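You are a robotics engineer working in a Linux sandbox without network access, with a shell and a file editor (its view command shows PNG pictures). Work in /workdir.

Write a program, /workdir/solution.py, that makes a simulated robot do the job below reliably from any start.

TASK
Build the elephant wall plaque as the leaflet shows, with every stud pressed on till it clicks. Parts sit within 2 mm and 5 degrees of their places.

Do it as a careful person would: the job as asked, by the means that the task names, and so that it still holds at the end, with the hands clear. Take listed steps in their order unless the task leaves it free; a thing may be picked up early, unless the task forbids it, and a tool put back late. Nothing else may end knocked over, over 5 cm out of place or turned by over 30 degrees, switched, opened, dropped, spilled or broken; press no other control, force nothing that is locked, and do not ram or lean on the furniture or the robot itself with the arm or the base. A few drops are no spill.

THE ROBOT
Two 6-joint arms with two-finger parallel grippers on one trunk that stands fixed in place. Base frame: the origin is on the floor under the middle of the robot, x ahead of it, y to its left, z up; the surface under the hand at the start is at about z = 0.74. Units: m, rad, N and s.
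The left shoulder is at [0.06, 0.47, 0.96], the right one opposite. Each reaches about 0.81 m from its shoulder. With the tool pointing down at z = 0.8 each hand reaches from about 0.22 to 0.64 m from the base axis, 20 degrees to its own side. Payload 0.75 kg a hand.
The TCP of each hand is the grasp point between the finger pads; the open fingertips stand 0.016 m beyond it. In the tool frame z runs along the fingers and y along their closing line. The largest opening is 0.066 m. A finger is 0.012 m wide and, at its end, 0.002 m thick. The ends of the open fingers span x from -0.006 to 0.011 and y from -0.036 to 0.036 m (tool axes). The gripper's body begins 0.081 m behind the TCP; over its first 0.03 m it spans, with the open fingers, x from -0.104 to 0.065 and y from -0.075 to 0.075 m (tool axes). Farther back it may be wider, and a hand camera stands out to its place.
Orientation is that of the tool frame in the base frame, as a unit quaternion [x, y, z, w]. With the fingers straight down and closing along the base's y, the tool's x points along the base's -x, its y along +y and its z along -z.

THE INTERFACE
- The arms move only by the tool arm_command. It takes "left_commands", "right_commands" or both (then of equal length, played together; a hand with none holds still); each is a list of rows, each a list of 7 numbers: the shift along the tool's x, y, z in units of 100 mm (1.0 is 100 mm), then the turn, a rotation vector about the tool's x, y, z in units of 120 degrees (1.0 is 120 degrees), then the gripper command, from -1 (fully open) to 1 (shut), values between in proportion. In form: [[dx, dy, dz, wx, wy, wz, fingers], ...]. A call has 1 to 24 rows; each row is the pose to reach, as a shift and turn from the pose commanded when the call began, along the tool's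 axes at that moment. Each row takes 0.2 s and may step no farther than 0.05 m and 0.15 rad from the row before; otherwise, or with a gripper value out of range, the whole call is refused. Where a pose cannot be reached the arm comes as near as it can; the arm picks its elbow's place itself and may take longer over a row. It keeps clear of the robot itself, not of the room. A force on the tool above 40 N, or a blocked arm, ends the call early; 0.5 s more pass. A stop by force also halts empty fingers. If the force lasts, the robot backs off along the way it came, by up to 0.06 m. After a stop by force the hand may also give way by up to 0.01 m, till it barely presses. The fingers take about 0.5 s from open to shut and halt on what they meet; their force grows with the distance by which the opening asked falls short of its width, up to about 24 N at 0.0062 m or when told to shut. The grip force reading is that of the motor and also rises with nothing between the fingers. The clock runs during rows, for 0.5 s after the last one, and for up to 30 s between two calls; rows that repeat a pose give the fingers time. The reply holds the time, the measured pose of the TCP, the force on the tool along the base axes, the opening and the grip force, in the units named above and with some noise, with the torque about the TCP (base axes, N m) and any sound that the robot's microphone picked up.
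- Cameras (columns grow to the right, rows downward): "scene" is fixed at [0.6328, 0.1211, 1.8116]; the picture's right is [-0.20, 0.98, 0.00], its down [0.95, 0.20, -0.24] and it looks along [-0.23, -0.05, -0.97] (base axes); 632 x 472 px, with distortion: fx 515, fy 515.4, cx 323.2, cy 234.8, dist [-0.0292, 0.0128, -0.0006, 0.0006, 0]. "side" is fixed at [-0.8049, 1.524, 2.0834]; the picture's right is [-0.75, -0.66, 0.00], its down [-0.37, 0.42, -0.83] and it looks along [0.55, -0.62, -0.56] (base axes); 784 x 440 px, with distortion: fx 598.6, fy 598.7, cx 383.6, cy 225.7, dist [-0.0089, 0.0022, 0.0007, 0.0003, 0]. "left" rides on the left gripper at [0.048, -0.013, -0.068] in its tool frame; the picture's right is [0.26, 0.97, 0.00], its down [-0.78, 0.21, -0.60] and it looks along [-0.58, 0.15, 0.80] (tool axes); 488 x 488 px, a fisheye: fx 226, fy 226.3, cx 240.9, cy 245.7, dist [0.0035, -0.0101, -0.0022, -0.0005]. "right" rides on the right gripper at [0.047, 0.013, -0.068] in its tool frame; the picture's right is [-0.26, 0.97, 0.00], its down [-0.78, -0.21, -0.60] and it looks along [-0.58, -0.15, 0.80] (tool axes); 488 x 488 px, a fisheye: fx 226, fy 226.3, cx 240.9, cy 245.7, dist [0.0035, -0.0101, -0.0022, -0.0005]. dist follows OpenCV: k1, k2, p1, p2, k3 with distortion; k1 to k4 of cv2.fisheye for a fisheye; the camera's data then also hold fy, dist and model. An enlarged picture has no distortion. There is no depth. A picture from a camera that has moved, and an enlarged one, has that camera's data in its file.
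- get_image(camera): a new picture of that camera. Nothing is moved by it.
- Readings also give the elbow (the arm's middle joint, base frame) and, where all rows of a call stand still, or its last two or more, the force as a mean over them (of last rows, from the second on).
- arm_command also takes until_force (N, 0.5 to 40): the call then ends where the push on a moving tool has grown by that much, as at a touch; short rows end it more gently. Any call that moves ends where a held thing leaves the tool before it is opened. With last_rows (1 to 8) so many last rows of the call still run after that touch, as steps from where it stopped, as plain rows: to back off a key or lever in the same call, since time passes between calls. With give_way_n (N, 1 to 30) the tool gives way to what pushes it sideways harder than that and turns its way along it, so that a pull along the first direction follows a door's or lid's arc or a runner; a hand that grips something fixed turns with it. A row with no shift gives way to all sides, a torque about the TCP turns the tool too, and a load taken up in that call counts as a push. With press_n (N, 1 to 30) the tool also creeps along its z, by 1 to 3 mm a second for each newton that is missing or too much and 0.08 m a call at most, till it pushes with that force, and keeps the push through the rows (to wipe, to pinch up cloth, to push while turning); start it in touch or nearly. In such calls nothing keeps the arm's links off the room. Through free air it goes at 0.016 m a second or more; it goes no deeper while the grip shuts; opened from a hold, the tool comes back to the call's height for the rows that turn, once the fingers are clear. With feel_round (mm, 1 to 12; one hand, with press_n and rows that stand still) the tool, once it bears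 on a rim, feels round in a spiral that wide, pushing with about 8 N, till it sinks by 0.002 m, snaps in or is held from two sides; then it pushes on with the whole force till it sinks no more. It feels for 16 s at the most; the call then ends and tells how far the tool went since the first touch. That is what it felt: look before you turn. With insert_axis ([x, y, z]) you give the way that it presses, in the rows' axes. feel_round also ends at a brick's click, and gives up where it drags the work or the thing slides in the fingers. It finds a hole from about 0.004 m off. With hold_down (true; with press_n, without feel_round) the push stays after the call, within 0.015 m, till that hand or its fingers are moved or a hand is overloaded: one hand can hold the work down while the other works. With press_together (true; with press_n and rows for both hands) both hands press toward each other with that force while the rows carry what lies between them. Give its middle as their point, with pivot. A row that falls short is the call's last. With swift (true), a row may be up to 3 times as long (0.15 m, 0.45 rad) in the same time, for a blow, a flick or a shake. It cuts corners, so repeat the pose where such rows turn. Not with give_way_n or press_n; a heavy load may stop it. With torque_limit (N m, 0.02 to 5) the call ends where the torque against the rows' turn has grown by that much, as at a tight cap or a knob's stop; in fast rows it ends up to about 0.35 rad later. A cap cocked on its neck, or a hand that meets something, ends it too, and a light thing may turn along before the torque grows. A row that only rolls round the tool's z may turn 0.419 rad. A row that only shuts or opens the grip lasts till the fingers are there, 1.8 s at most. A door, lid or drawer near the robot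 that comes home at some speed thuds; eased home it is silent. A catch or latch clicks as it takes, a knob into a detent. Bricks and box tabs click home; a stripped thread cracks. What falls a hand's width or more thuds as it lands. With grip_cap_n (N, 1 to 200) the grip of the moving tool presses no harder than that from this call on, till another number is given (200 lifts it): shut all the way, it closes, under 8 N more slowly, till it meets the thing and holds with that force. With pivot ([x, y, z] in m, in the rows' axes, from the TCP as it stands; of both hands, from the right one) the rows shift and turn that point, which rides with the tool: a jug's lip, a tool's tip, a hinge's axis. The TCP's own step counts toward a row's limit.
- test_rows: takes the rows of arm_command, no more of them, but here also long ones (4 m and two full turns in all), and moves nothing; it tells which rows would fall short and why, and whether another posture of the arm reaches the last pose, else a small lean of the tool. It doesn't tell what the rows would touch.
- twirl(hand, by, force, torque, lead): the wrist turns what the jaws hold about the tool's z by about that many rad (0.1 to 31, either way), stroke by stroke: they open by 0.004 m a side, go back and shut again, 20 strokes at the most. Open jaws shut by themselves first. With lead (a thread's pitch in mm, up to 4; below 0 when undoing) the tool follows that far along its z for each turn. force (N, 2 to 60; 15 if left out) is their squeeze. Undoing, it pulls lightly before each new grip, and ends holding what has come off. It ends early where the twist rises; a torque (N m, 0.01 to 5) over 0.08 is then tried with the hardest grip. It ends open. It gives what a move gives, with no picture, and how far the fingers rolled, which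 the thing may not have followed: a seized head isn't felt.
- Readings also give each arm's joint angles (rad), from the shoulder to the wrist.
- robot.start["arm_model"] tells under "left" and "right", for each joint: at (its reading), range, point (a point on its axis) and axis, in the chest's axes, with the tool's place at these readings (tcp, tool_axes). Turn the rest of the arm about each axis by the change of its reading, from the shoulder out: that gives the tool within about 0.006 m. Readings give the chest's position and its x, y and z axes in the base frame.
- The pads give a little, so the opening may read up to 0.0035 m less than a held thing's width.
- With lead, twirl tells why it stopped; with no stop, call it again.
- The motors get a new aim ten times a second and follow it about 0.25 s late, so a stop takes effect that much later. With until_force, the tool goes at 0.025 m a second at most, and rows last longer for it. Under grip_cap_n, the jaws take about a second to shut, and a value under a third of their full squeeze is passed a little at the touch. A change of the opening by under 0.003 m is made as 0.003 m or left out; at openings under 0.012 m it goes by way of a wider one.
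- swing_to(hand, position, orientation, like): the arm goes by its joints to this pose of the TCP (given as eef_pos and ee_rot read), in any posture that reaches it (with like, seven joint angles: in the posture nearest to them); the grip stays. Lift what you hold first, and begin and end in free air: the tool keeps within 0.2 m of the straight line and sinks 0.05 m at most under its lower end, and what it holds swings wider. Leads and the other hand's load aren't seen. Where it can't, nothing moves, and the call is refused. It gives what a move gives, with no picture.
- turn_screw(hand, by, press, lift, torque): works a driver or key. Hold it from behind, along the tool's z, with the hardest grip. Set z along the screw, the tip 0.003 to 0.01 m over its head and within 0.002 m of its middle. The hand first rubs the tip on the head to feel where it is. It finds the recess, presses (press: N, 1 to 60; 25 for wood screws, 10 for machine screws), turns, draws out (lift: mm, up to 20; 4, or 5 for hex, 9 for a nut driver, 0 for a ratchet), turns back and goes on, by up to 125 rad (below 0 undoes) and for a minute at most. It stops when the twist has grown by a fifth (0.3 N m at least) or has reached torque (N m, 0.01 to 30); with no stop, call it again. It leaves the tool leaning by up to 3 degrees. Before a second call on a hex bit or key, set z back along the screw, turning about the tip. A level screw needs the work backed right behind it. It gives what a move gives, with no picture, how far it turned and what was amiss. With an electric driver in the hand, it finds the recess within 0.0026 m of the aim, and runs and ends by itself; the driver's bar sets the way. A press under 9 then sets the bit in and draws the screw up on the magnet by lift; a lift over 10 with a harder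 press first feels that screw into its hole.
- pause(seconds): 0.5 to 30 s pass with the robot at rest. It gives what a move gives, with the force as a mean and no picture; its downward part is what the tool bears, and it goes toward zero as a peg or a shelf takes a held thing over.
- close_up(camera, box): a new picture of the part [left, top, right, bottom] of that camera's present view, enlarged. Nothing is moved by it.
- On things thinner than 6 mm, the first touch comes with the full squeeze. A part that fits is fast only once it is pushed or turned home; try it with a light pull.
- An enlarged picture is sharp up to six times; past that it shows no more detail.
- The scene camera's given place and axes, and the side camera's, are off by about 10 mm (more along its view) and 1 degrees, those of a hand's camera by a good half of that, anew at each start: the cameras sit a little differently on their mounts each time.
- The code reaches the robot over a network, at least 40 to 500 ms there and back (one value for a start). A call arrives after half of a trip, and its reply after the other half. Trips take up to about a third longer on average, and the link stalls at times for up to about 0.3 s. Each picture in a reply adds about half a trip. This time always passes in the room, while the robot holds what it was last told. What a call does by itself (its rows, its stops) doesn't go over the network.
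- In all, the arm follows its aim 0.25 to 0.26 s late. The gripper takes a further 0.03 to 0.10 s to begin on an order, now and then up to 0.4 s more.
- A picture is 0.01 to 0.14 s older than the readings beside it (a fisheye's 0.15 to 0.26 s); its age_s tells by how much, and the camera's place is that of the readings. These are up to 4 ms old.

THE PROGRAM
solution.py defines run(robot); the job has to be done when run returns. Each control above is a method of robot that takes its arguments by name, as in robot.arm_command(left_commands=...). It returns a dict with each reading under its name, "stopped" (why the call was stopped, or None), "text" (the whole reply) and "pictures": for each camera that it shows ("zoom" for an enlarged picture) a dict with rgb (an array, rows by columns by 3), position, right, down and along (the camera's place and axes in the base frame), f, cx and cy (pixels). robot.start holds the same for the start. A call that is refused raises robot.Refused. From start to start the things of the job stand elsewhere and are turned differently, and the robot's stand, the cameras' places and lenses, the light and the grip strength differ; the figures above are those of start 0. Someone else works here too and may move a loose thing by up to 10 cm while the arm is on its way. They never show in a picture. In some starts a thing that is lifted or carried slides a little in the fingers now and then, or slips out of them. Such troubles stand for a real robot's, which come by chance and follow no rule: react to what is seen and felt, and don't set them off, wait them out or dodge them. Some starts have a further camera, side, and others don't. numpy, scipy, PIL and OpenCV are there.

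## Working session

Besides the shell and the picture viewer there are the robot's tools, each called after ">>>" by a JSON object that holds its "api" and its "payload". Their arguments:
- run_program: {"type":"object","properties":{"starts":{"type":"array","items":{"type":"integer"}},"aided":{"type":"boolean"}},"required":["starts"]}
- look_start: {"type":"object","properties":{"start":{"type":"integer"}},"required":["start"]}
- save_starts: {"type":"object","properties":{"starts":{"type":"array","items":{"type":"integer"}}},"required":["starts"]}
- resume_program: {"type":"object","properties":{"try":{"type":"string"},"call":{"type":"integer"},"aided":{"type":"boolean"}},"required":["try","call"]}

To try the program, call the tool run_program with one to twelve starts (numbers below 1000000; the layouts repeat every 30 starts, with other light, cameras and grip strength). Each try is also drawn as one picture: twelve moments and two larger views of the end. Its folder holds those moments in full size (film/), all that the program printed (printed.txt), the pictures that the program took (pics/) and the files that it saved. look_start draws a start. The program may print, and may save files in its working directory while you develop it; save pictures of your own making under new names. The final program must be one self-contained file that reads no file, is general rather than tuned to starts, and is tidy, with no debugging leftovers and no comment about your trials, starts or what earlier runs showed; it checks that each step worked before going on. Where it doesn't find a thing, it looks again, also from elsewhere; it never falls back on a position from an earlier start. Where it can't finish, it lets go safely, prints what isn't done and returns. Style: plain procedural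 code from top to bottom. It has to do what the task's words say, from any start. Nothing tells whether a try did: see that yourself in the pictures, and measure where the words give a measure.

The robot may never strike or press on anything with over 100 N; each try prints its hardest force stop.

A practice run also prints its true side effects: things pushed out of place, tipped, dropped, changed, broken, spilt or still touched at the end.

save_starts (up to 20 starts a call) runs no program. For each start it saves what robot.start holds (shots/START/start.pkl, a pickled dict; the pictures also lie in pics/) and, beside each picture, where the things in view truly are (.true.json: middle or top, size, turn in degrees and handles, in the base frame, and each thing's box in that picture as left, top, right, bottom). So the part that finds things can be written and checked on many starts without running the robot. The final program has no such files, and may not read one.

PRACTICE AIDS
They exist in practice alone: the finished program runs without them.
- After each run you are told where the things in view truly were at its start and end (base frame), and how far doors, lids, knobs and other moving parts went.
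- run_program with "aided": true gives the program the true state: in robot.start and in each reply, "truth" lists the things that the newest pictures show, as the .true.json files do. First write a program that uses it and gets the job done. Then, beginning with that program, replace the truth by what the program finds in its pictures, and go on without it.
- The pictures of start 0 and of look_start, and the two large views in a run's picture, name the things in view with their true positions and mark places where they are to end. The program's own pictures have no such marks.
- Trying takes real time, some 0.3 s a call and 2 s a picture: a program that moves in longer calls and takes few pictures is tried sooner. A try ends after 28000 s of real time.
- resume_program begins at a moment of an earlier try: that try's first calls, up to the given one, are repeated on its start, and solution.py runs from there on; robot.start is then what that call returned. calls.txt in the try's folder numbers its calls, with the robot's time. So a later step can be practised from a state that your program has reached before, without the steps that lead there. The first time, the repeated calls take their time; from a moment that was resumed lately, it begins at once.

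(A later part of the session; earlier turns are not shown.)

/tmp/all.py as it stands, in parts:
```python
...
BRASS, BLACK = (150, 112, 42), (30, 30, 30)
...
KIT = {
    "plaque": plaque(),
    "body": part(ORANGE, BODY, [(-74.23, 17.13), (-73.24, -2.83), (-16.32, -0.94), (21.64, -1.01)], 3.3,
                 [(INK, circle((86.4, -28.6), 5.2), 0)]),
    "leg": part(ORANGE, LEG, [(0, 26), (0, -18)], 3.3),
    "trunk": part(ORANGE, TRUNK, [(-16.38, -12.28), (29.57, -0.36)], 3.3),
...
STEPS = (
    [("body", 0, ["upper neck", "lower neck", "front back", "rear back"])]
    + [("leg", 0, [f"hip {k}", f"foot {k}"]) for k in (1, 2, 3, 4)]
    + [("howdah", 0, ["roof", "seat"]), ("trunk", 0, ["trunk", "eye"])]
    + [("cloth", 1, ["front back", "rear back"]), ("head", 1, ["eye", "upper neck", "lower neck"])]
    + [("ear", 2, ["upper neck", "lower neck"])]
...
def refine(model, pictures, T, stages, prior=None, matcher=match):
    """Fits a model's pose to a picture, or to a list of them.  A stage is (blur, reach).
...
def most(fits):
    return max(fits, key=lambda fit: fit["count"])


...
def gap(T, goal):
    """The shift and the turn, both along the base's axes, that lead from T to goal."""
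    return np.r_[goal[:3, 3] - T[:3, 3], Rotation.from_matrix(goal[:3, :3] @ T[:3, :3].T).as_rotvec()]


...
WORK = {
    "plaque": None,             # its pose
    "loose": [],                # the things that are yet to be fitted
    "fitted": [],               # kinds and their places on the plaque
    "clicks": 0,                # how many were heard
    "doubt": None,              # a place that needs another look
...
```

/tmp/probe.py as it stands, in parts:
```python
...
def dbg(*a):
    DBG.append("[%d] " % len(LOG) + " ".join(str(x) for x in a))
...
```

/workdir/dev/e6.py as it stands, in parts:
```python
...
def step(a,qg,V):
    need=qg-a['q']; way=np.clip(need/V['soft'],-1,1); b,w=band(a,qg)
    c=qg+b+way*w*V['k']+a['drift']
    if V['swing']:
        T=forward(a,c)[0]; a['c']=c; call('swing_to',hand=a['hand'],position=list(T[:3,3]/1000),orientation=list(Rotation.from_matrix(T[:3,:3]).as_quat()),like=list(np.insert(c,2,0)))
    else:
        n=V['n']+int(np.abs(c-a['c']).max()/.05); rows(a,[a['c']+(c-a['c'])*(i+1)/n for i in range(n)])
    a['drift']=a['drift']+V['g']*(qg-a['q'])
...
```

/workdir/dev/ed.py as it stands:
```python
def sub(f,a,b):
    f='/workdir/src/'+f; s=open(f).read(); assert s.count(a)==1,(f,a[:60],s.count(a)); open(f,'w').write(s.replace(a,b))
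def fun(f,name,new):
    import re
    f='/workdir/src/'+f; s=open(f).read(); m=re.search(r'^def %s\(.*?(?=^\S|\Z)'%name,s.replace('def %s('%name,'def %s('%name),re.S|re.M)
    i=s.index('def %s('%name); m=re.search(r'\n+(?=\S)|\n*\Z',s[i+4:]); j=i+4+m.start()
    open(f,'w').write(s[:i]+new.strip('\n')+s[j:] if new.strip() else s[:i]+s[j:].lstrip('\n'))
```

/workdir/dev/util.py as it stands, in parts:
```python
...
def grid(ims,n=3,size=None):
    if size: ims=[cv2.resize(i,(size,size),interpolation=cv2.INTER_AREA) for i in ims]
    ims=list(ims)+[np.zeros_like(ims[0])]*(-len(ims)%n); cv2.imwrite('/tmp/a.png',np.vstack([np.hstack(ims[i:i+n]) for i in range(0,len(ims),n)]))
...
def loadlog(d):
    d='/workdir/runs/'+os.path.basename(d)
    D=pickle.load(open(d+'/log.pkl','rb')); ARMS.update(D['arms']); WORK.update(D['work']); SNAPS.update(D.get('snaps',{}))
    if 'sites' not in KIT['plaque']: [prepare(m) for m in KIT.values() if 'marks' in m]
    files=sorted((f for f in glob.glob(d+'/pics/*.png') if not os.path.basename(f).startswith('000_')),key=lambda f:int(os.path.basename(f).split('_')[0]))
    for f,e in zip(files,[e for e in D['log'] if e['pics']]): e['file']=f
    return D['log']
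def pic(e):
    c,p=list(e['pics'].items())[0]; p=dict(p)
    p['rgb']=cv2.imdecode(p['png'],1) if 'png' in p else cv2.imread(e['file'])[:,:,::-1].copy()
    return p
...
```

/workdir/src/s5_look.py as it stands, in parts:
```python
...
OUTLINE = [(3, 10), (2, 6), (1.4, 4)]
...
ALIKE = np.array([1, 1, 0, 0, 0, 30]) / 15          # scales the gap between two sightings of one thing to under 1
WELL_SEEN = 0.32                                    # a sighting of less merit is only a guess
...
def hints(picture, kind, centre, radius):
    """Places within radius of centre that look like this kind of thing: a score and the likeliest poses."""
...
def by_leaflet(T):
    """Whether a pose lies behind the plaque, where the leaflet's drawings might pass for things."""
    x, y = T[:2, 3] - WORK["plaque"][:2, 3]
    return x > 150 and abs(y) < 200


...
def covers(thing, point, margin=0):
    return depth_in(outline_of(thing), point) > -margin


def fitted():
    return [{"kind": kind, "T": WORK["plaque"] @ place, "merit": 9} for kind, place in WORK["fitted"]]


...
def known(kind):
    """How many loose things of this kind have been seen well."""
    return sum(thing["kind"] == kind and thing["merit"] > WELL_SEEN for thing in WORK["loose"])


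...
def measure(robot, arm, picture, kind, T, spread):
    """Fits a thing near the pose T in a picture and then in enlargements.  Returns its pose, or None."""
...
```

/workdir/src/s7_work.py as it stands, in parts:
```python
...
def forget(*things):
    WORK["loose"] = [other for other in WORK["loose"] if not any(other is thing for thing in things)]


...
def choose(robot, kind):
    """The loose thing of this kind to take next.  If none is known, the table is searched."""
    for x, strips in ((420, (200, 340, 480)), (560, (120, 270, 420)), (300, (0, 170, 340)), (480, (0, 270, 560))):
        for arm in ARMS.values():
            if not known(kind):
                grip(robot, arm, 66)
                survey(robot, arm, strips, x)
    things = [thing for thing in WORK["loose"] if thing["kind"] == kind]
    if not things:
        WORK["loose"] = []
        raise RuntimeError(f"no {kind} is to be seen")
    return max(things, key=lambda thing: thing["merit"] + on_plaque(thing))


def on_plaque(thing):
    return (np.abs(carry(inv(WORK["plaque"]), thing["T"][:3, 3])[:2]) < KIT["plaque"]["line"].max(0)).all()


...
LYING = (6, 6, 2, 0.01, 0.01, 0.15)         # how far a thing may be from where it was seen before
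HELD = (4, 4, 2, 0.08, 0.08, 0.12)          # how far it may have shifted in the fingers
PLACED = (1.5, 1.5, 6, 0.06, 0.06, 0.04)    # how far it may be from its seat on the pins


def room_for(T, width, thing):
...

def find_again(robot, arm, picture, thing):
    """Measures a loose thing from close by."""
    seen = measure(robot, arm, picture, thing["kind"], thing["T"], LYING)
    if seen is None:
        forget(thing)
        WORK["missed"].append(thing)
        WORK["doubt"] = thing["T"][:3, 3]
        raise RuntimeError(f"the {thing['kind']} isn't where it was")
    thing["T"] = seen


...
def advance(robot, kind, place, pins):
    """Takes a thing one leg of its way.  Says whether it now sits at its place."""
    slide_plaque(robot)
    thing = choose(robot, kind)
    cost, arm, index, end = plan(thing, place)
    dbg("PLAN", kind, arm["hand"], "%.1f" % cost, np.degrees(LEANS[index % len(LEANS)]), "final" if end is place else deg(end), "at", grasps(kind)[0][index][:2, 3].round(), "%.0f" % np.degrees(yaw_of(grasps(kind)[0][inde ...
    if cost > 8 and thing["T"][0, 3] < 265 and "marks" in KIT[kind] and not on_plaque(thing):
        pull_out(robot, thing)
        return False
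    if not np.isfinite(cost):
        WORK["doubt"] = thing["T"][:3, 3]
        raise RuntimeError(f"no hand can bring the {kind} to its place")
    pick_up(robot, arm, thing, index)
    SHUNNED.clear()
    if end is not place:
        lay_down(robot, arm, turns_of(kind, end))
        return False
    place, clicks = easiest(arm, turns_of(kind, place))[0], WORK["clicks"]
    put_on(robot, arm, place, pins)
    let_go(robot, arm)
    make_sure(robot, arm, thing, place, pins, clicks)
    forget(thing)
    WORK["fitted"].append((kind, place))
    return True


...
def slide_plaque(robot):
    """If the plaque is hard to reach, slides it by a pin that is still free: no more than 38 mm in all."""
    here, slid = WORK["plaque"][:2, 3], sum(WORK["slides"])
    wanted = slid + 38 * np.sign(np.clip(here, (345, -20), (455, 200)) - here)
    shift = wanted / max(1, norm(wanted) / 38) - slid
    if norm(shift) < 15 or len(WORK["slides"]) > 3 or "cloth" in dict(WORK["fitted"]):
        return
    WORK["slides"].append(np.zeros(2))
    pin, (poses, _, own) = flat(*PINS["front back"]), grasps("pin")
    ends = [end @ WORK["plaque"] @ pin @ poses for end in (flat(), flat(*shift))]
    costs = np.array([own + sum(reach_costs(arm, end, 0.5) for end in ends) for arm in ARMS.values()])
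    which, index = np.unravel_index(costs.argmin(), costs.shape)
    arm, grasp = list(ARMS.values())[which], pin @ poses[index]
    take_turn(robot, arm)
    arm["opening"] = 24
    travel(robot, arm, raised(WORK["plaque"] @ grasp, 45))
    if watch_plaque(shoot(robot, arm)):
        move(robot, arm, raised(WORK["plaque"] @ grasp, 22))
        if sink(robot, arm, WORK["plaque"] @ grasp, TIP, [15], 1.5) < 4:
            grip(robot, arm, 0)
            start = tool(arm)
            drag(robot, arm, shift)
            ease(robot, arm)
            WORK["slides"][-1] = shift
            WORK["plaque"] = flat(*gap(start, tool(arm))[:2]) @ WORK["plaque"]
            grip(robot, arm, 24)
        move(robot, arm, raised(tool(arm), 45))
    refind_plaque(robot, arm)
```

```bash
cd /workdir; grep "PLAN\|TROUBLE\|CHECK\|survey\|look round\|picked\|STUCK" runs/033_start74/dbg.txt | head -50 | cut -c1-220; echo; grep -n "PLAN\|TROUBLE\|look round\|survey" runs/033_start49/dbg.txt | sed -n '14,40p' | cut -c1-170; cat dev/show.py dev/util.py
```

```text
[30] survey left 200 ear0.86 clo0.77 hea0.76
[38] survey left 340 bod1.09 ear0.86 tru0.84 clo0.77 hea0.76
[46] survey left 480 bod1.09 ear0.86 tru0.84 clo0.77 hea0.76 leg0.45
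[72] survey right 200 bod1.09 how0.88 ear0.86 tru0.84 clo0.77 hea0.76 leg0.56 yel0.78 yel0.74 leg0.45 mir0.68 mir0.63 mir0.63
[75] survey right 340 bod1.09 how0.88 ear0.86 tru0.84 leg0.78 clo0.77 leg0.77 hea0.76 leg0.64 yel0.86 yel0.78 yel0.76 yel0.74 leg0.45 mir0.68 mir0.64 mir0.63 mir0.63 mir0.55 bla0.48
[75] PLAN body left 26.0 9.0 final at [-41.   1.] -175
[109] look round [319.25 484.85 754.98] bod1.00 how0.88 ear0.86 leg0.78 clo0.77 tru0.77 leg0.77 hea0.72 leg0.64 yel0.86 yel0.78 yel0.76 yel0.74 leg0.45 mir0.68 mir0.64 mir0.63 mir0.63 mir0.55 bla0.48
[109] PLAN body left 0.8 0.0 final at [-41.   1.] 4
[122] picked body left -0.7 width 54.3/54.8
[150] STUCK [15.05 15.15 18.32 20.44] [-0.3 -0.1 19.2 -0.1 -3.2 -0.3]
[155] CHECK body [0.36 0.51 0.33 0.22] [0.34 0.39 0.31 0.31]
[155] PLAN leg right 4.1 -17.0 [-132.   88.   10.    0.    0.  120.] at [0. 9.] -89
[172] picked leg left -0.4 width 21.0/21.7
[187] PLAN leg left 0.5 -9.0 final at [0. 7.] -89
[200] picked leg left -0.0 width 21.0/21.7
[226] CHECK leg [ 0.17 -0.24] [0.38 0.4 ]
[226] PLAN leg right 3.9 -17.0 [-132.   88.   10.    0.    0.  120.] at [0. 9.] -89
[241] picked leg left 0.7 width 21.0/21.7
[257] PLAN leg left 0.3 -9.0 final at [0. 7.] -89
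[268] picked leg left -0.8 width 21.0/21.7
[290] CHECK leg [ 0.12 -0.27] [0.56 0.29]
[290] PLAN leg left 3.2 9.0 final at [ 0. 11.] -91
[301] picked leg left -1.7 width 21.6/22.5
[322] CHECK leg [-0.04 -0.29] [0.28 0.32]
[322] PLAN leg left inf -25.0 final at [ 0. 18.] 91
[322] TROUBLE no hand can bring the leg to its place
[332] look round [382.52 337.81 755.32] how0.88 ear0.86 clo0.77 tru0.77 hea0.72 yel0.86 yel0.78 yel0.76 yel0.74 mir0.68 mir0.64 mir0.63 mir0.63 mir0.55 bla0.48
[336] survey left 200 how0.88 ear0.86 clo0.77 tru0.77 hea0.72 yel0.86 yel0.78 yel0.76 yel0.74 mir0.68 mir0.64 mir0.63 mir0.63 mir0.55 bla0.48
[338] survey left 340 how0.88 ear0.86 clo0.77 tru0.77 hea0.72 leg0.64 yel0.86 yel0.78 yel0.76 yel0.74 mir0.68 mir0.64 mir0.63 mir0.63 mir0.55 bla0.48
[338] PLAN leg left 0.3 -9.0 final at [0. 7.] -91
[341] TROUBLE the leg isn't where it was
[347] look round [366.85 181.94 755.32] how0.88 ear0.86 clo0.77 tru0.77 hea0.72 leg0.70 leg0.65 yel0.86 yel0.78 yel0.76 yel0.74 mir0.68 mir0.64 mir0.63 mir0.63 mir0.55 bla0.48
[347] PLAN leg left 6.5 -17.0 [-117.3   88.    10.    -0.    -0.   -90. ] at [-0. 31.] -89
[362] picked leg left 1.9 width 22.4/23.5
[377] PLAN leg left 0.2 -9.0 final at [0. 7.] -89
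[392] picked leg left -0.6 width 21.0/21.7
[416] CHECK leg [ 0.12 -0.29] [0.48 0.22]
[416] PLAN howdah right 3.7 -17.0 [-117.3   88.    10.     0.     0.   -60. ] at [  0. -16.] 90
[435] picked howdah left 0.5 width 44.8/45.6
[450] PLAN howdah left 0.0 0.0 final at [  0. -13.] 90
[462] picked howdah left -0.6 width 44.8/45.6
[482] CHECK howdah [0.38 0.22] [0.23 0.21]
[482] PLAN trunk left 0.1 0.0 final at [ 16. -22.] 47
[494] picked trunk left -0.7 width 25.5/26.3
[515] CHECK trunk [0.61 0.12] [0.27 0.31]
[515] PLAN cloth left 0.8 -25.0 final at [-3. -0.] 0
[530] picked cloth left 0.7 width 42.8/43.7
[554] CHECK cloth [-0.02 -0.03] [0.52 0.54]
[554] PLAN head left 0.8 0.0 final at [-0. -0.] -73
[569] picked head left -0.2 width 56.6/57.3

89:[284] PLAN leg right 3.5 -9.0 [132.  -73.3  10.    0.    0.  -30. ] at [0. 7.] -89
99:[309] PLAN leg left 0.3 0.0 final at [0. 5.] -89
115:[339] PLAN leg right 3.5 -9.0 final at [0. 7.] -89
132:[376] PLAN howdah right 4.5 -25.0 [ 73.3 -29.3  20.    0.    0.   90. ] at [  0. -18.] 90
142:[403] PLAN howdah left 0.7 -9.0 final at [  0. -15.] 90
158:[442] PLAN trunk left 0.1 0.0 final at [ 18. -20.] -133
175:[485] PLAN cloth left 1.2 -25.0 final at [-3. -0.] 0
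183:[500] TROUBLE the left arm didn't get to its goal (stopped in row 6 (left hand): the held thing left the tool; the commanded pose is now the measured one)
184:[509] look round [441.53 415.7  757.19] ear0.86 hea0.66 yel0.84 yel0.78 yel0.77 yel0.73 mir0.69 mir0.68 mir0.66 mir0.60 mir0.52 bla0.46
185:[513] survey left 200 ear0.86 hea0.66 yel0.84 yel0.78 yel0.77 yel0.73 mir0.69 mir0.68 mir0.66 mir0.60 mir0.52 bla0.46
186:[515] survey left 340 ear0.86 hea0.66 yel0.84 yel0.78 yel0.77 yel0.73 mir0.69 mir0.68 mir0.66 mir0.60 mir0.52 bla0.46
187:[517] survey left 480 ear0.86 hea0.66 yel0.84 yel0.78 yel0.77 yel0.73 mir0.69 mir0.68 mir0.66 mir0.60 mir0.52 bla0.46
188:[521] survey right 200 ear0.86 hea0.66 yel0.84 yel0.78 yel0.77 yel0.73 mir0.69 mir0.68 mir0.66 mir0.60 mir0.52 bla0.46
189:[523] survey right 340 ear0.86 hea0.66 yel0.84 yel0.78 yel0.77 yel0.73 mir0.69 mir0.68 mir0.66 mir0.60 mir0.52 bla0.46
190:[525] survey right 480 ear0.86 hea0.66 yel0.84 yel0.78 yel0.77 yel0.73 mir0.69 mir0.68 mir0.66 mir0.60 mir0.52 bla0.46
191:[530] survey left 120 ear0.86 hea0.66 yel0.84 yel0.78 yel0.77 yel0.73 mir0.69 mir0.68 mir0.66 mir0.60 mir0.52 bla0.46
192:[532] survey left 270 ear0.86 hea0.66 yel0.84 yel0.78 yel0.77 yel0.73 mir0.69 mir0.68 mir0.66 mir0.60 mir0.52 bla0.46
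193:[534] survey left 420 ear0.86 hea0.66 yel0.84 yel0.78 yel0.77 yel0.73 mir0.69 mir0.68 mir0.66 mir0.60 mir0.52 bla0.46
194:[538] survey right 120 ear0.86 hea0.66 yel0.84 yel0.78 yel0.77 yel0.73 mir0.69 mir0.68 mir0.66 mir0.60 mir0.52 bla0.46
195:[540] survey right 270 ear0.86 hea0.66 yel0.84 yel0.78 yel0.77 yel0.73 mir0.69 mir0.68 mir0.66 mir0.60 mir0.52 bla0.46
196:[542] survey right 420 ear0.86 hea0.66 yel0.84 yel0.78 yel0.77 yel0.73 mir0.69 mir0.68 mir0.66 mir0.60 mir0.52 bla0.46
197:[546] survey left 0 ear0.86 hea0.66 yel0.84 yel0.78 yel0.77 yel0.73 mir0.69 mir0.68 mir0.66 mir0.60 mir0.52 bla0.46
198:[548] survey left 170 ear0.86 hea0.66 yel0.84 yel0.78 yel0.77 yel0.73 mir0.69 mir0.68 mir0.66 mir0.60 mir0.52 bla0.46
200:[550] survey left 340 ear0.86 hea0.66 yel0.84 yel0.78 yel0.77 yel0.73 mir0.69 mir0.68 mir0.66 mir0.60 mir0.52 bla0.46
201:[553] survey right 0 ear0.86 hea0.66 yel0.84 yel0.78 yel0.77 yel0.73 mir0.69 mir0.68 mir0.66 mir0.60 mir0.52 bla0.46
202:[555] survey right 170 ear0.86 hea0.66 yel0.84 yel0.78 yel0.77 yel0.73 mir0.69 mir0.68 mir0.66 mir0.60 mir0.52 bla0.46
203:[557] survey right 340 ear0.86 hea0.66 yel0.84 yel0.78 yel0.77 yel0.73 mir0.69 mir0.68 mir0.66 mir0.60 mir0.52 bla0.46
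from util import *
# show.py run calls [n]: pictures of these calls (a-b,c,...) with fits
S=int(os.environ.get("S",400)); ims=[]
args=sys.argv[1:]; n=int(args.pop()) if len(args)%2 else 3
for run,calls in zip(args[::2],args[1::2]):
    L=loadlog(run); want=[i for c in calls.split(',') for i in range(int(c.split('-')[0]),int(c.split('-')[-1])+1)]
    for i in want:
        e=L[i-1] if i<=len(L) else None
        if e and e['pics']:
            p=pic(e); items=[]
            if 'fit' in p and not os.environ.get('RAW'): items=[(KIT[p['fit'][0]],p['fit'][1])]
            im=overlay(p,items); im=cv2.resize(im,(S,S),interpolation=cv2.INTER_AREA); cv2.putText(im,str(i),(5,20),0,.7,(0,255,255),2); ims.append(im)
grid(ims,n)
import json,pickle,sys,os,time,glob
import numpy as np
for f in sorted(glob.glob('/workdir/src/s[0-9]*.py'))+['/workdir/dev/dbg.py']: exec(compile(open(f).read(),f,'exec'))
np.set_printoptions(precision=2, suppress=True, linewidth=200)
def deg6(T):
    v=untwist(T); v[3:]=np.degrees(v[3:]); return v
def overlay(p,items,scale=1):
    im=cv2.resize(p['rgb'][:,:,::-1],None,fx=scale,fy=scale,interpolation=cv2.INTER_CUBIC)
    for model,fit in items:
        T=inv(p['pose'])@fit['T']
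        if 'sites' in model and not fit.get('outline'): S=model['sites']
        else:
            eye,rims,n=inv(T)[:3,3],model['rims'],model['outward']; S=rims[(((rims-eye)*eye[2]/(eye[2]-rims[...,2:]))*n).sum(-1).argmax(0),np.arange(len(n))]
        uv=(project(p,carry(T,S))+.5)*scale-.5; g=np.zeros(len(uv),bool); g[[i for i in fit.get('good',[]) if i<len(g)]]=True
        for q,ok in zip(uv,g): cv2.circle(im,tuple(np.round(q*16).astype(int)),12,(0,255,0) if ok else (255,0,0),-1,cv2.LINE_AA,4)
    return im
def grid(ims,n=3,size=None):
    if size: ims=[cv2.resize(i,(size,size),interpolation=cv2.INTER_AREA) for i in ims]
    ims=list(ims)+[np.zeros_like(ims[0])]*(-len(ims)%n); cv2.imwrite('/tmp/a.png',np.vstack([np.hstack(ims[i:i+n]) for i in range(0,len(ims),n)]))
def last(k=1): return sorted(glob.glob('/workdir/runs/*'))[-k]
def truth(s):
    th={}
    for f in glob.glob(f'/workdir/shots/{s}/pics/*.true.json'):
        for t in json.load(open(f))['things']: th[(t['name'],tuple(t['centre']))]=t
    return list(th.values())
def loadlog(d):
    d='/workdir/runs/'+os.path.basename(d)
    D=pickle.load(open(d+'/log.pkl','rb')); ARMS.update(D['arms']); WORK.update(D['work']); SNAPS.update(D.get('snaps',{}))
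    if 'sites' not in KIT['plaque']: [prepare(m) for m in KIT.values() if 'marks' in m]
    files=sorted((f for f in glob.glob(d+'/pics/*.png') if not os.path.basename(f).startswith('000_')),key=lambda f:int(os.path.basename(f).split('_')[0]))
    for f,e in zip(files,[e for e in D['log'] if e['pics']]): e['file']=f
    return D['log']
def pic(e):
    c,p=list(e['pics'].items())[0]; p=dict(p)
    p['rgb']=cv2.imdecode(p['png'],1) if 'png' in p else cv2.imread(e['file'])[:,:,::-1].copy()
    return p
def plot(series,title='',w=260,h=220):
    im=np.full((h,w,3),255,np.uint8); P=np.vstack([np.c_[x,y] for x,y,c in series]); lo,hi=P.min(0),P.max(0); sp=np.maximum(hi-lo,1e-9)
    f=lambda p:np.round((p-lo)/sp*[w-20,-(h-40)]+[10,h-20]).astype(int)
    z=f(np.zeros(2)); cv2.line(im,(0,z[1]),(w,z[1]),(200,200,200)); cv2.line(im,(z[0],0),(z[0],h),(200,200,200))
    for x,y,c in series:
        for p in f(np.c_[x,y]): cv2.circle(im,tuple(map(int,p)),1,c,-1)
    cv2.putText(im,'%s y %.3g..%.3g'%(title,lo[1],hi[1]),(2,12),0,.4,(0,0,0)); cv2.putText(im,'x %.3g..%.3g'%(lo[0],hi[0]),(2,h-5),0,.4,(0,0,0)); cv2.rectangle(im,(0,0),(w-1,h-1),(0,0,0))
    return im
```

```bash
cd /workdir/dev; sed -n '/^\[322\] CHECK/,/^\[362\] picked/p' ../runs/033_start74/dbg.txt | cut -c1-170 | grep -v "survey\|look round"; grep "cloth" ../runs/033_start49/dbg.txt | tail -22 | cut -c1-170; S=330 python show.py 033_start74 66-75 4; cp /tmp/a.png /tmp/b.png;  S=330 python show.py 033_start49 496-509 4
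```

```text
[322] CHECK leg [-0.04 -0.29] [0.28 0.32]
[322] PLAN leg left inf -25.0 final at [ 0. 18.] 91
[322] TROUBLE no hand can bring the leg to its place
[338] PLAN leg left 0.3 -9.0 final at [0. 7.] -91
[341] measure leg outline 12 0.13 [ 2.1 -0.7 -0.1 -0.  -0.  -2.2] lines 42 0.19 [ 2.9  1.  -0.2 -0.  -0.   3. ]
[341] TROUBLE the leg isn't where it was
[347] PLAN leg left 6.5 -17.0 [-117.3   88.    10.    -0.    -0.   -90. ] at [-0. 31.] -89
[350] TIME 374 cpu 37 mem 314
[350] measure leg outline 48 0.52 [ 0.7 -1.5 -0.4  0.   0.  -0.7] lines 198 0.88 [ 0.3 -8.7 -6.9 -0.5  0.5  0. ]
[353] measure leg outline 83 0.90 [ 0.3  0.2  1.   0.  -0.2 -0.3] lines 199 0.88 [ 0.2 -0.1  0.3  0.1 -0.   0. ]
[361] sink s391 17.2/2.0/4 14.0/2.4/3 14.0/2.5/3 14.2/3.9/3 12.6/2.6/2 11.2/0.8/1 7.6/1.4/4 3.2/1.9/6 1.9/2.9/8
[362] picked leg left 1.9 width 22.4/23.5
[716] TROUBLE the cloth isn't where it was
[791] PLAN cloth left 0.9 -9.0 final at [-16.  -0.] 0
[795] measure cloth outline 15 0.16 [ 0.3 -0.1  0.  -0.  -0.  -1.2] lines 64 0.09 [-1.4 -3.5 -2.9 -0.  -0.1 -0.2]
[795] TROUBLE the cloth isn't where it was
[852] PLAN cloth left 2.2 0.0 final at [-0.  6.] -89
[856] measure cloth outline 5 0.05 [ 0.  -1.4 -0.  -0.  -0.   1.2] lines 106 0.16 [ 3.8  0.   4.6 -0.1 -0.  -3.2]
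[856] TROUBLE the cloth isn't where it was
[932] TROUBLE no cloth is to be seen
[1031] PLAN cloth left 1.6 -9.0 final at [-0. -7.] 90
[1035] measure cloth outline 5 0.05 [ 0.  -0.5  0.  -0.   0.   0.9] lines 26 0.04 [-1.2  0.9 -4.6 -0.   0.1  0.5]
[1035] TROUBLE the cloth isn't where it was
[1111] PLAN cloth left 2.1 -9.0 final at [16. -0.] 0
[1115] measure cloth outline 3 0.03 [-0.1  1.4 -0.   0.   0.   1.9] lines 44 0.06 [-1.1 -0.5  0.4  0.  -0.1 -2.2]
[1115] TROUBLE the cloth isn't where it was
[1191] PLAN cloth left 2.2 -9.0 final at [-24.  -0.] 0
[1195] measure cloth outline 6 0.06 [-1.2  1.   0.  -0.   0.   3.4] lines 30 0.04 [ 3.1  0.2 -2.6  0.  -0.1  0.6]
[1195] TROUBLE the cloth isn't where it was
[1271] TROUBLE no cloth is to be seen
[1370] PLAN cloth left 2.2 -9.0 final at [ 0. -0.] 0
[1374] measure cloth outline 4 0.04 [ 0.6 -0.8 -0.   0.  -0.  -0. ] lines 31 0.05 [-0.   0.3  2.7 -0.1  0.1 -7.1]
[1374] TROUBLE the cloth isn't where it was
[1448] TROUBLE no cloth is to be seen
```

View /tmp/b.png

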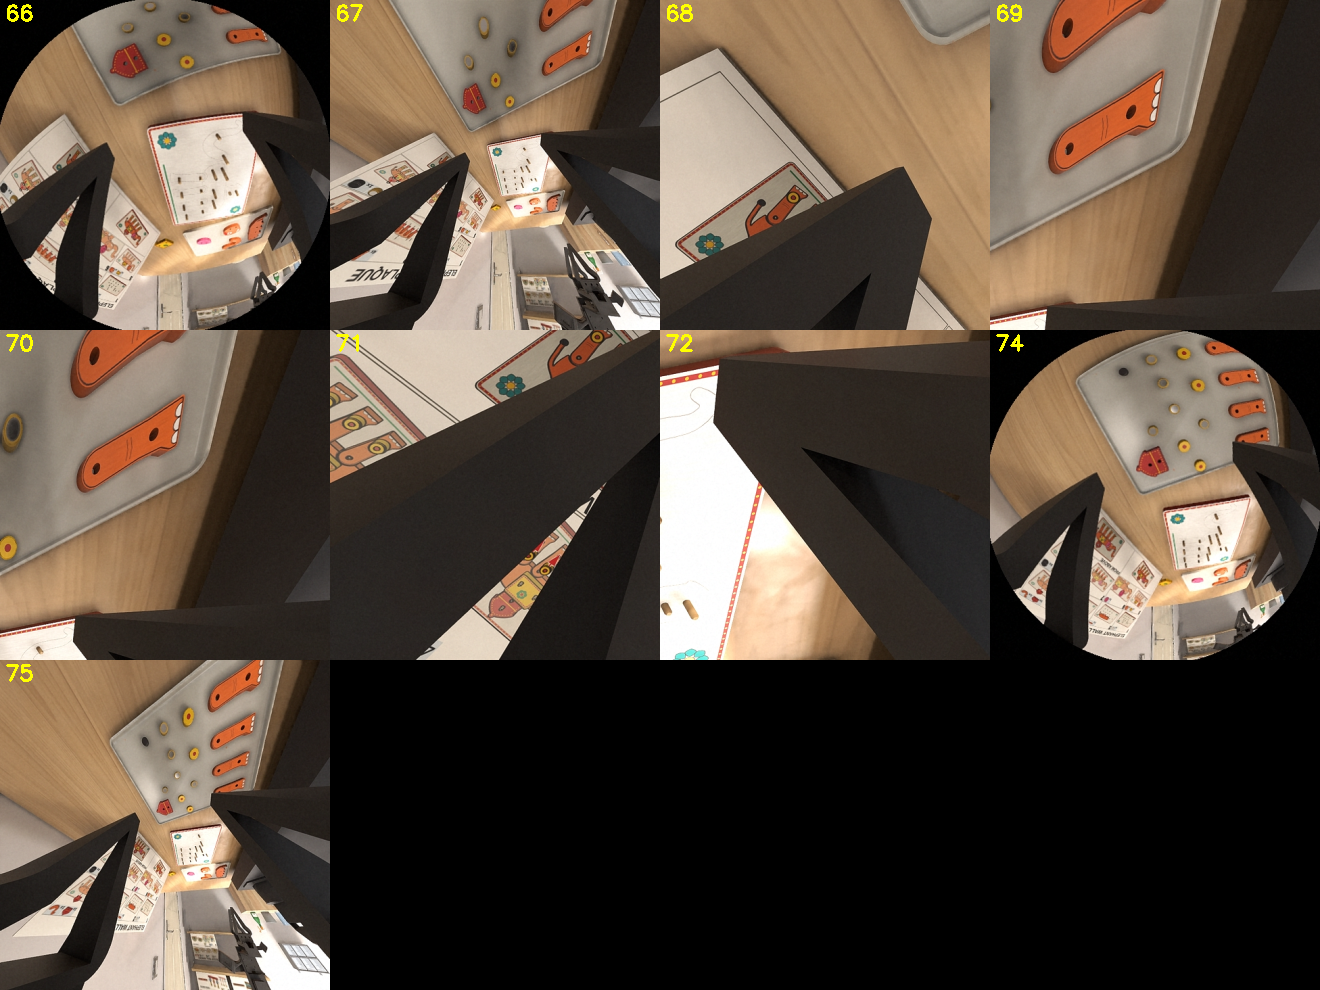

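View /tmp/a.png

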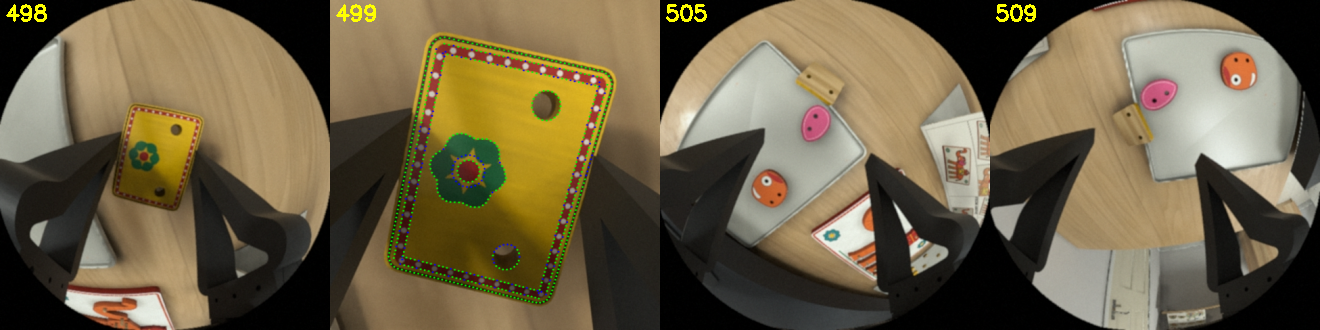

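```bash
cd /workdir; grep -n "drag" runs/033_start46/dbg.txt | cut -c1-330; n=$(grep -n "doesn't sit" runs/033_start46/dbg.txt | head -1 | cut -d: -f1); sed -n "$((n-14)),$((n+22))p" runs/033_start46/dbg.txt | cut -c1-210; python - <<'E'
import glob,re
for f in sorted(glob.glob("runs/03[023]*/dbg.txt")):
    t=open(f).read()
    big=[(int(m.group(1)),[float(x) for x in m.group(2).split()]) for m in re.finditer(r"\[(\d+)\] plaque \d+ \S+ \[([^\]]*)\]",t)]
    big=[(k,round(v[0]),round(v[1]),round(v[5])) for k,v in big if max(abs(v[0]),abs(v[1]))>3.5]
    if big: print(f[5:-8],big)
E
```

```text
15:[100] drag [-38.   0.  -0.]4 [-38.  -0.  -0.]1 [-37.  -1.  -0.]0 [-35.  -3.  -0.]0 [-34.  -3.  -0.]0 [-32.  -4.  -0.]0 [-31.  -4.  -0.]2 [-30.  -4.  -0.]1 [-30.  -5.  -0.]2 [-25.  -2.  -0.]2 [-21.  -0.  -0.]2 [-16.   2.   0.]2 [-9.  3.  0.]0 [-3.  3. -0.]0 [-0.  2.  0.]0
[324] sink s362 15.4/1.7/4 11.8/1.8/3 11.5/0.7/3 5.8/1.2/3 0.9/1.0/4 -0.1/1.0/4
[325] picked leg left -0.1 width 25.3/25.2
[328] measure leg outline 56 0.61 [ 0.6 -0.6  0.4 -0.2 -0.2  0.4] lines 132 0.58 [ 0.7 -0.2  0.2  0.2  0.1  0.7]
[331] plaque 455 0.64 [-0.2 -0.1 -0.1 -0.1  0.1 -0. ] sd [0.13 0.14 0.14]
[332] measure leg outline 53 0.58 [ 1.2  1.1 -1.1  0.6  1.2  1.1] lines 132 0.58 [-0.1 -0.3 -0.2 -0.2  0.   0. ]
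[332] overhang 0.0
[334] plaque 480 0.71 [-0.  -0.1  0.   0.  -0.  -0. ] sd [0.11 0.12 0.12]
[335] measure leg outline 54 0.59 [-0.3 -0.3  0.2 -0.3 -0.4 -0.1] lines 123 0.54 [-0.  -0.   0.  -0.1 -0.  -0. ]
[335] lined up [ 2.4 -1.3 24.5 -0.6 -0.1 -0.4]
[350] TIME 329 cpu 32 mem 308
[350] sink s587 24.6/2.7/3 22.5/2.2/3 19.9/2.2/2 15.9/1.8/3 15.9/1.8/2 15.9/1.8/2 15.8/2.0/3 15.7/2.1/3 15.6/1.7/3 12.9/0.9/2 7.0/0.7/3 3.8/0.6/7 3.1/0.8/8 2.7/1.5/9 2.1/1.9/10 1.0/2.1/13
[354] plaque 578 0.84 [ 0.6  0.7  0.1  0.  -0.   0.2] sd [0.1  0.12 0.13]
[355] measure leg outline 44 0.48 [ 0.4 -0.3  3.5  2.9 -1.7  0.7] lines 138 0.61 [-1.2 -0.6  5.7  7.9 -1.9  3.7]
[355] CHECK leg [9.36 3.39] [2.66 1.02]
[355] TROUBLE the leg doesn't sit at its place
[358] PLAN leg right 14.3 29.999999999999996 final at [ -2. -36.] -110
[361] measure leg outline 45 0.49 [-0.4 -0.5  1.  -0.  -0.  -0.2] lines 187 0.83 [-0.3  0.1  0.5  0.3  0.2  0.2]
[364] measure leg outline 42 0.46 [ 2.4  1.7 -1.8  0.4 -0.1 -0.5] lines 175 0.77 [ 0.  -0.1 -0.  -0.   0.1  0. ]
[367] sink s564 13.3/1.7/3 12.7/1.1/2 7.4/2.1/3 -2.3/4.0/3
[368] picked leg left -2.3 width 25.4/25.2
[371] measure leg outline 26 0.28 [-0.2  1.6 -0.7  1.3 -0.   0. ] lines 36 0.16 [-0.1  3.2 -0.3  1.9 -0.7 -1.2]
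[371] TROUBLE the leg has slipped
[375] plaque 474 0.79 [-5.  -3.4  0.3 -0.  -0.  -2.1] sd [0.09 0.15 0.15]
[376] measure leg outline 20 0.22 [-0.2  1.9 -0.3  2.2  0.6  0.4] lines 27 0.12 [-1.   2.8 -0.6  0.4  1.   0.3]
[381] sink s475 16.5/2.0/3 9.7/2.0/4 5.2/0.7/4 1.3/0.6/4 0.2/1.0/7
[385] PLAN leg right 14.0 -25.0 final at [ -3. -40.] 78
[389] measure leg outline 88 0.96 [-4.  -0.2  0.5  0.2  0.2  4.3] lines 223 0.99 [-3.8 -0.1 -0.1  0.2 -0.   4.2]
[392] measure leg outline 89 0.97 [-0.3 -0.1  0.6  0.1  0.1  0.1] lines 224 0.99 [-0.1 -0.   0.1  0.1  0.  -0. ]
[399] sink s497 15.0/2.1/3 15.3/2.2/3 14.4/2.7/3 13.5/3.2/3 11.6/1.4/2 8.9/1.3/3 5.1/1.7/3 -1.3/2.2/3
[400] TIME 363 cpu 34 mem 308
[400] picked leg left -1.3 width 25.9/26.1
[403] measure leg outline 88 0.97 [-1.4  1.   1.6 -1.3 -0.7 -0.5] lines 218 0.96 [-1.4  0.9  0.9 -0.2 -1.1 -0.6]
[405] plaque 729 0.80 [-0.6 -0.2 -0.5 -0.1 -0.   0. ] sd [0.07 0.07 0.12]
[406] measure leg outline 62 0.70 [ 0.8 -0.7 -2.8  3.3  1.  -1. ] lines 215 0.98 [-0.  -0.  -0.1 -0.  -0.2  0. ]
[406] overhang 0.0
[408] plaque 553 0.75 [ 0.1 -0.3  0.2 -0.   0.  -0. ] sd [0.07 0.07 0.12]
[409] measure leg outline 70 0.78 [-0.5 -0.1 -0.7 -1.9 -1.6  0.4] lines 222 0.98 [-0.   0.  -0.1 -0.1  0.1  0. ]
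030_start19 [(192, -5, -2, -1), (239, -17, -5, 4)]
030_start37 [(738, 4, -2, 0)]
032_start36 [(264, 6, 0, 0), (292, -6, 0, 0)]
032_start40 [(134, -4, 0, 0), (446, 4, -2, 0)]
033_start46 [(161, -5, 0, 1), (375, -5, -3, -2)]
033_start60 [(128, -6, -2, -1), (622, -1, -5, 1)]
033_start63 [(387, -4, -6, 0)]
033_start74 [(178, 7, 0, 0)]
```

```bash
cd /workdir/dev; cat > e_.py <<'E'
from ed import *
fun("s5_look.py","seek",'''
def credit(kind, T):
    """How far a sighting is to be trusted.  Shadows pass for black, and fitted parts for others of their colour."""
    colour = KIT[kind]["colour"]
    doubts = sum(other["kind"] == kind and norm(gap(other["T"], T) * ALIKE) < 1 for other in WORK["missed"])
    doubts += 2 * any(KIT[other["kind"]]["colour"] == colour and covers(other, T[:3, 3], 8) for other in fitted())
    return (0.55 if colour == BLACK else 1) / 2 ** doubts


def seek(picture, kinds, centre, radius):
    """The things of these kinds that a picture shows lying flat within radius of centre."""
    spread, found = (8, 8, 4, 0.005, 0.005, 0.2), []
    for kind in kinds:
        for score, poses in hints(picture, kind, centre, radius):
            fit = most(refine(KIT[kind], picture, T, OUTLINE, (T, spread), match_outline) for T in poses)
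            T, share = fit["T"], fit["count"] / len(KIT[kind]["outward"])
            merit = share * np.sqrt(score) * credit(kind, T)
            if share > 0.65 and abs(T[2, 3] - poses[0][2, 3]) < 16 and (merit > 0.65 or not by_leaflet(T)):
                found.append({"kind": kind, "T": T, "merit": merit})
    return found
''')
sub("s7_work.py",'''thing["merit"] + on_plaque(thing))''','''(thing["merit"] > WELL_SEEN, on_plaque(thing), thing["merit"]))''')
fun("s7_work.py","find_again",'''
def distrust(thing):
    """Strikes a thing off the list, and asks for another look at where it seemed to be."""
    forget(thing)
    WORK["missed"].append(thing)
    WORK["doubt"] = thing["T"][:3, 3]


def find_again(robot, arm, picture, thing):
    """Measures a loose thing from close by.  One that is already fitted doesn't count."""
    seen = measure(robot, arm, picture, thing["kind"], thing["T"], LYING)
    if seen is None or any(norm(gap(other["T"], seen)[:3]) < 6 for other in fitted()):
        distrust(thing)
        raise RuntimeError(f"the {thing['kind']} isn't where it was")
    thing["T"] = seen
''')
sub("s7_work.py",'''        WORK["doubt"] = thing["T"][:3, 3]
        raise RuntimeError(f"no hand''','''        distrust(thing)
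        forget(*filter(on_plaque, WORK["loose"]))
        raise RuntimeError(f"no hand''')
sub("s7_work.py",'''    forget(thing)
    WORK["fitted"].append((kind, place))
''','''    WORK["fitted"].append((kind, place))
    forget(thing, *[other for other in WORK["loose"] if not needed(other["kind"])])
''')
fun("s5_look.py","lacking",'''
def needed(kind):
    """How many things of this kind are yet to be fitted."""
    return [step[0] for step in STEPS[len(WORK["fitted"]):]].count(kind)


def lacking(kind):
    return known(kind) < needed(kind)
''')
sub("s7_work.py","no more than 38 mm in all","no more than LEEWAY in all")
sub("s7_work.py","slid + 38 * np.sign","slid + LEEWAY * np.sign")
sub("s7_work.py","norm(wanted) / 38)","norm(wanted) / LEEWAY)")
sub("s7_work.py","""from its seat on the pins
""","""from its seat on the pins
LEEWAY = 34                                 # how far the plaque may be slid
""")
E
python e_.py; cd ..; sh dev/mk.sh full.py; cd dev; cat mkr.sh rest.py; S=440 RAW=1 python show.py 033_start49 505,509,515 3; python - <<'E'
from util import *
L=loadlog("033_start49")
im=[cv2.resize(pic(L[i-1])["rgb"][y:y+110,x:x+110,::-1],(440,440),interpolation=cv2.INTER_CUBIC) for i,x,y in ((505,185,70),(509,160,130))]
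grid(im,2)
p=pic(L[504]); print(p["rgb"][118:124,228:234].mean((0,1)),p["rgb"][80:100,260:280].mean((0,1)),p["rgb"][200:220,150:170].mean((0,1)))
E
```

```text
#!/bin/sh
# mkr.sh exp.py run call : experiment resumed from a snapshot
cd /workdir; cat src/s[0-9]*.py dev/dbg.py > solution.py
python - <<F >> solution.py
import pickle,base64
print("SNAP = %r" % base64.b64encode(pickle.load(open("runs/$2/log.pkl","rb"))["snaps"][$3]).decode())
F
cat dev/$1 >> solution.py; python -m py_compile solution.py
def run(robot):
    robot = Spy(robot)
    try:
        restore(SNAP)
        del STEPS[20:]
        build(robot)
    except BaseException as e:
        import traceback; print(traceback.format_exc()[-600:])
    finally:
        dump(robot)
[182.69 154.94 105.17] [179.99 153.81 112.15] [145.82 147.71 136.78]
```

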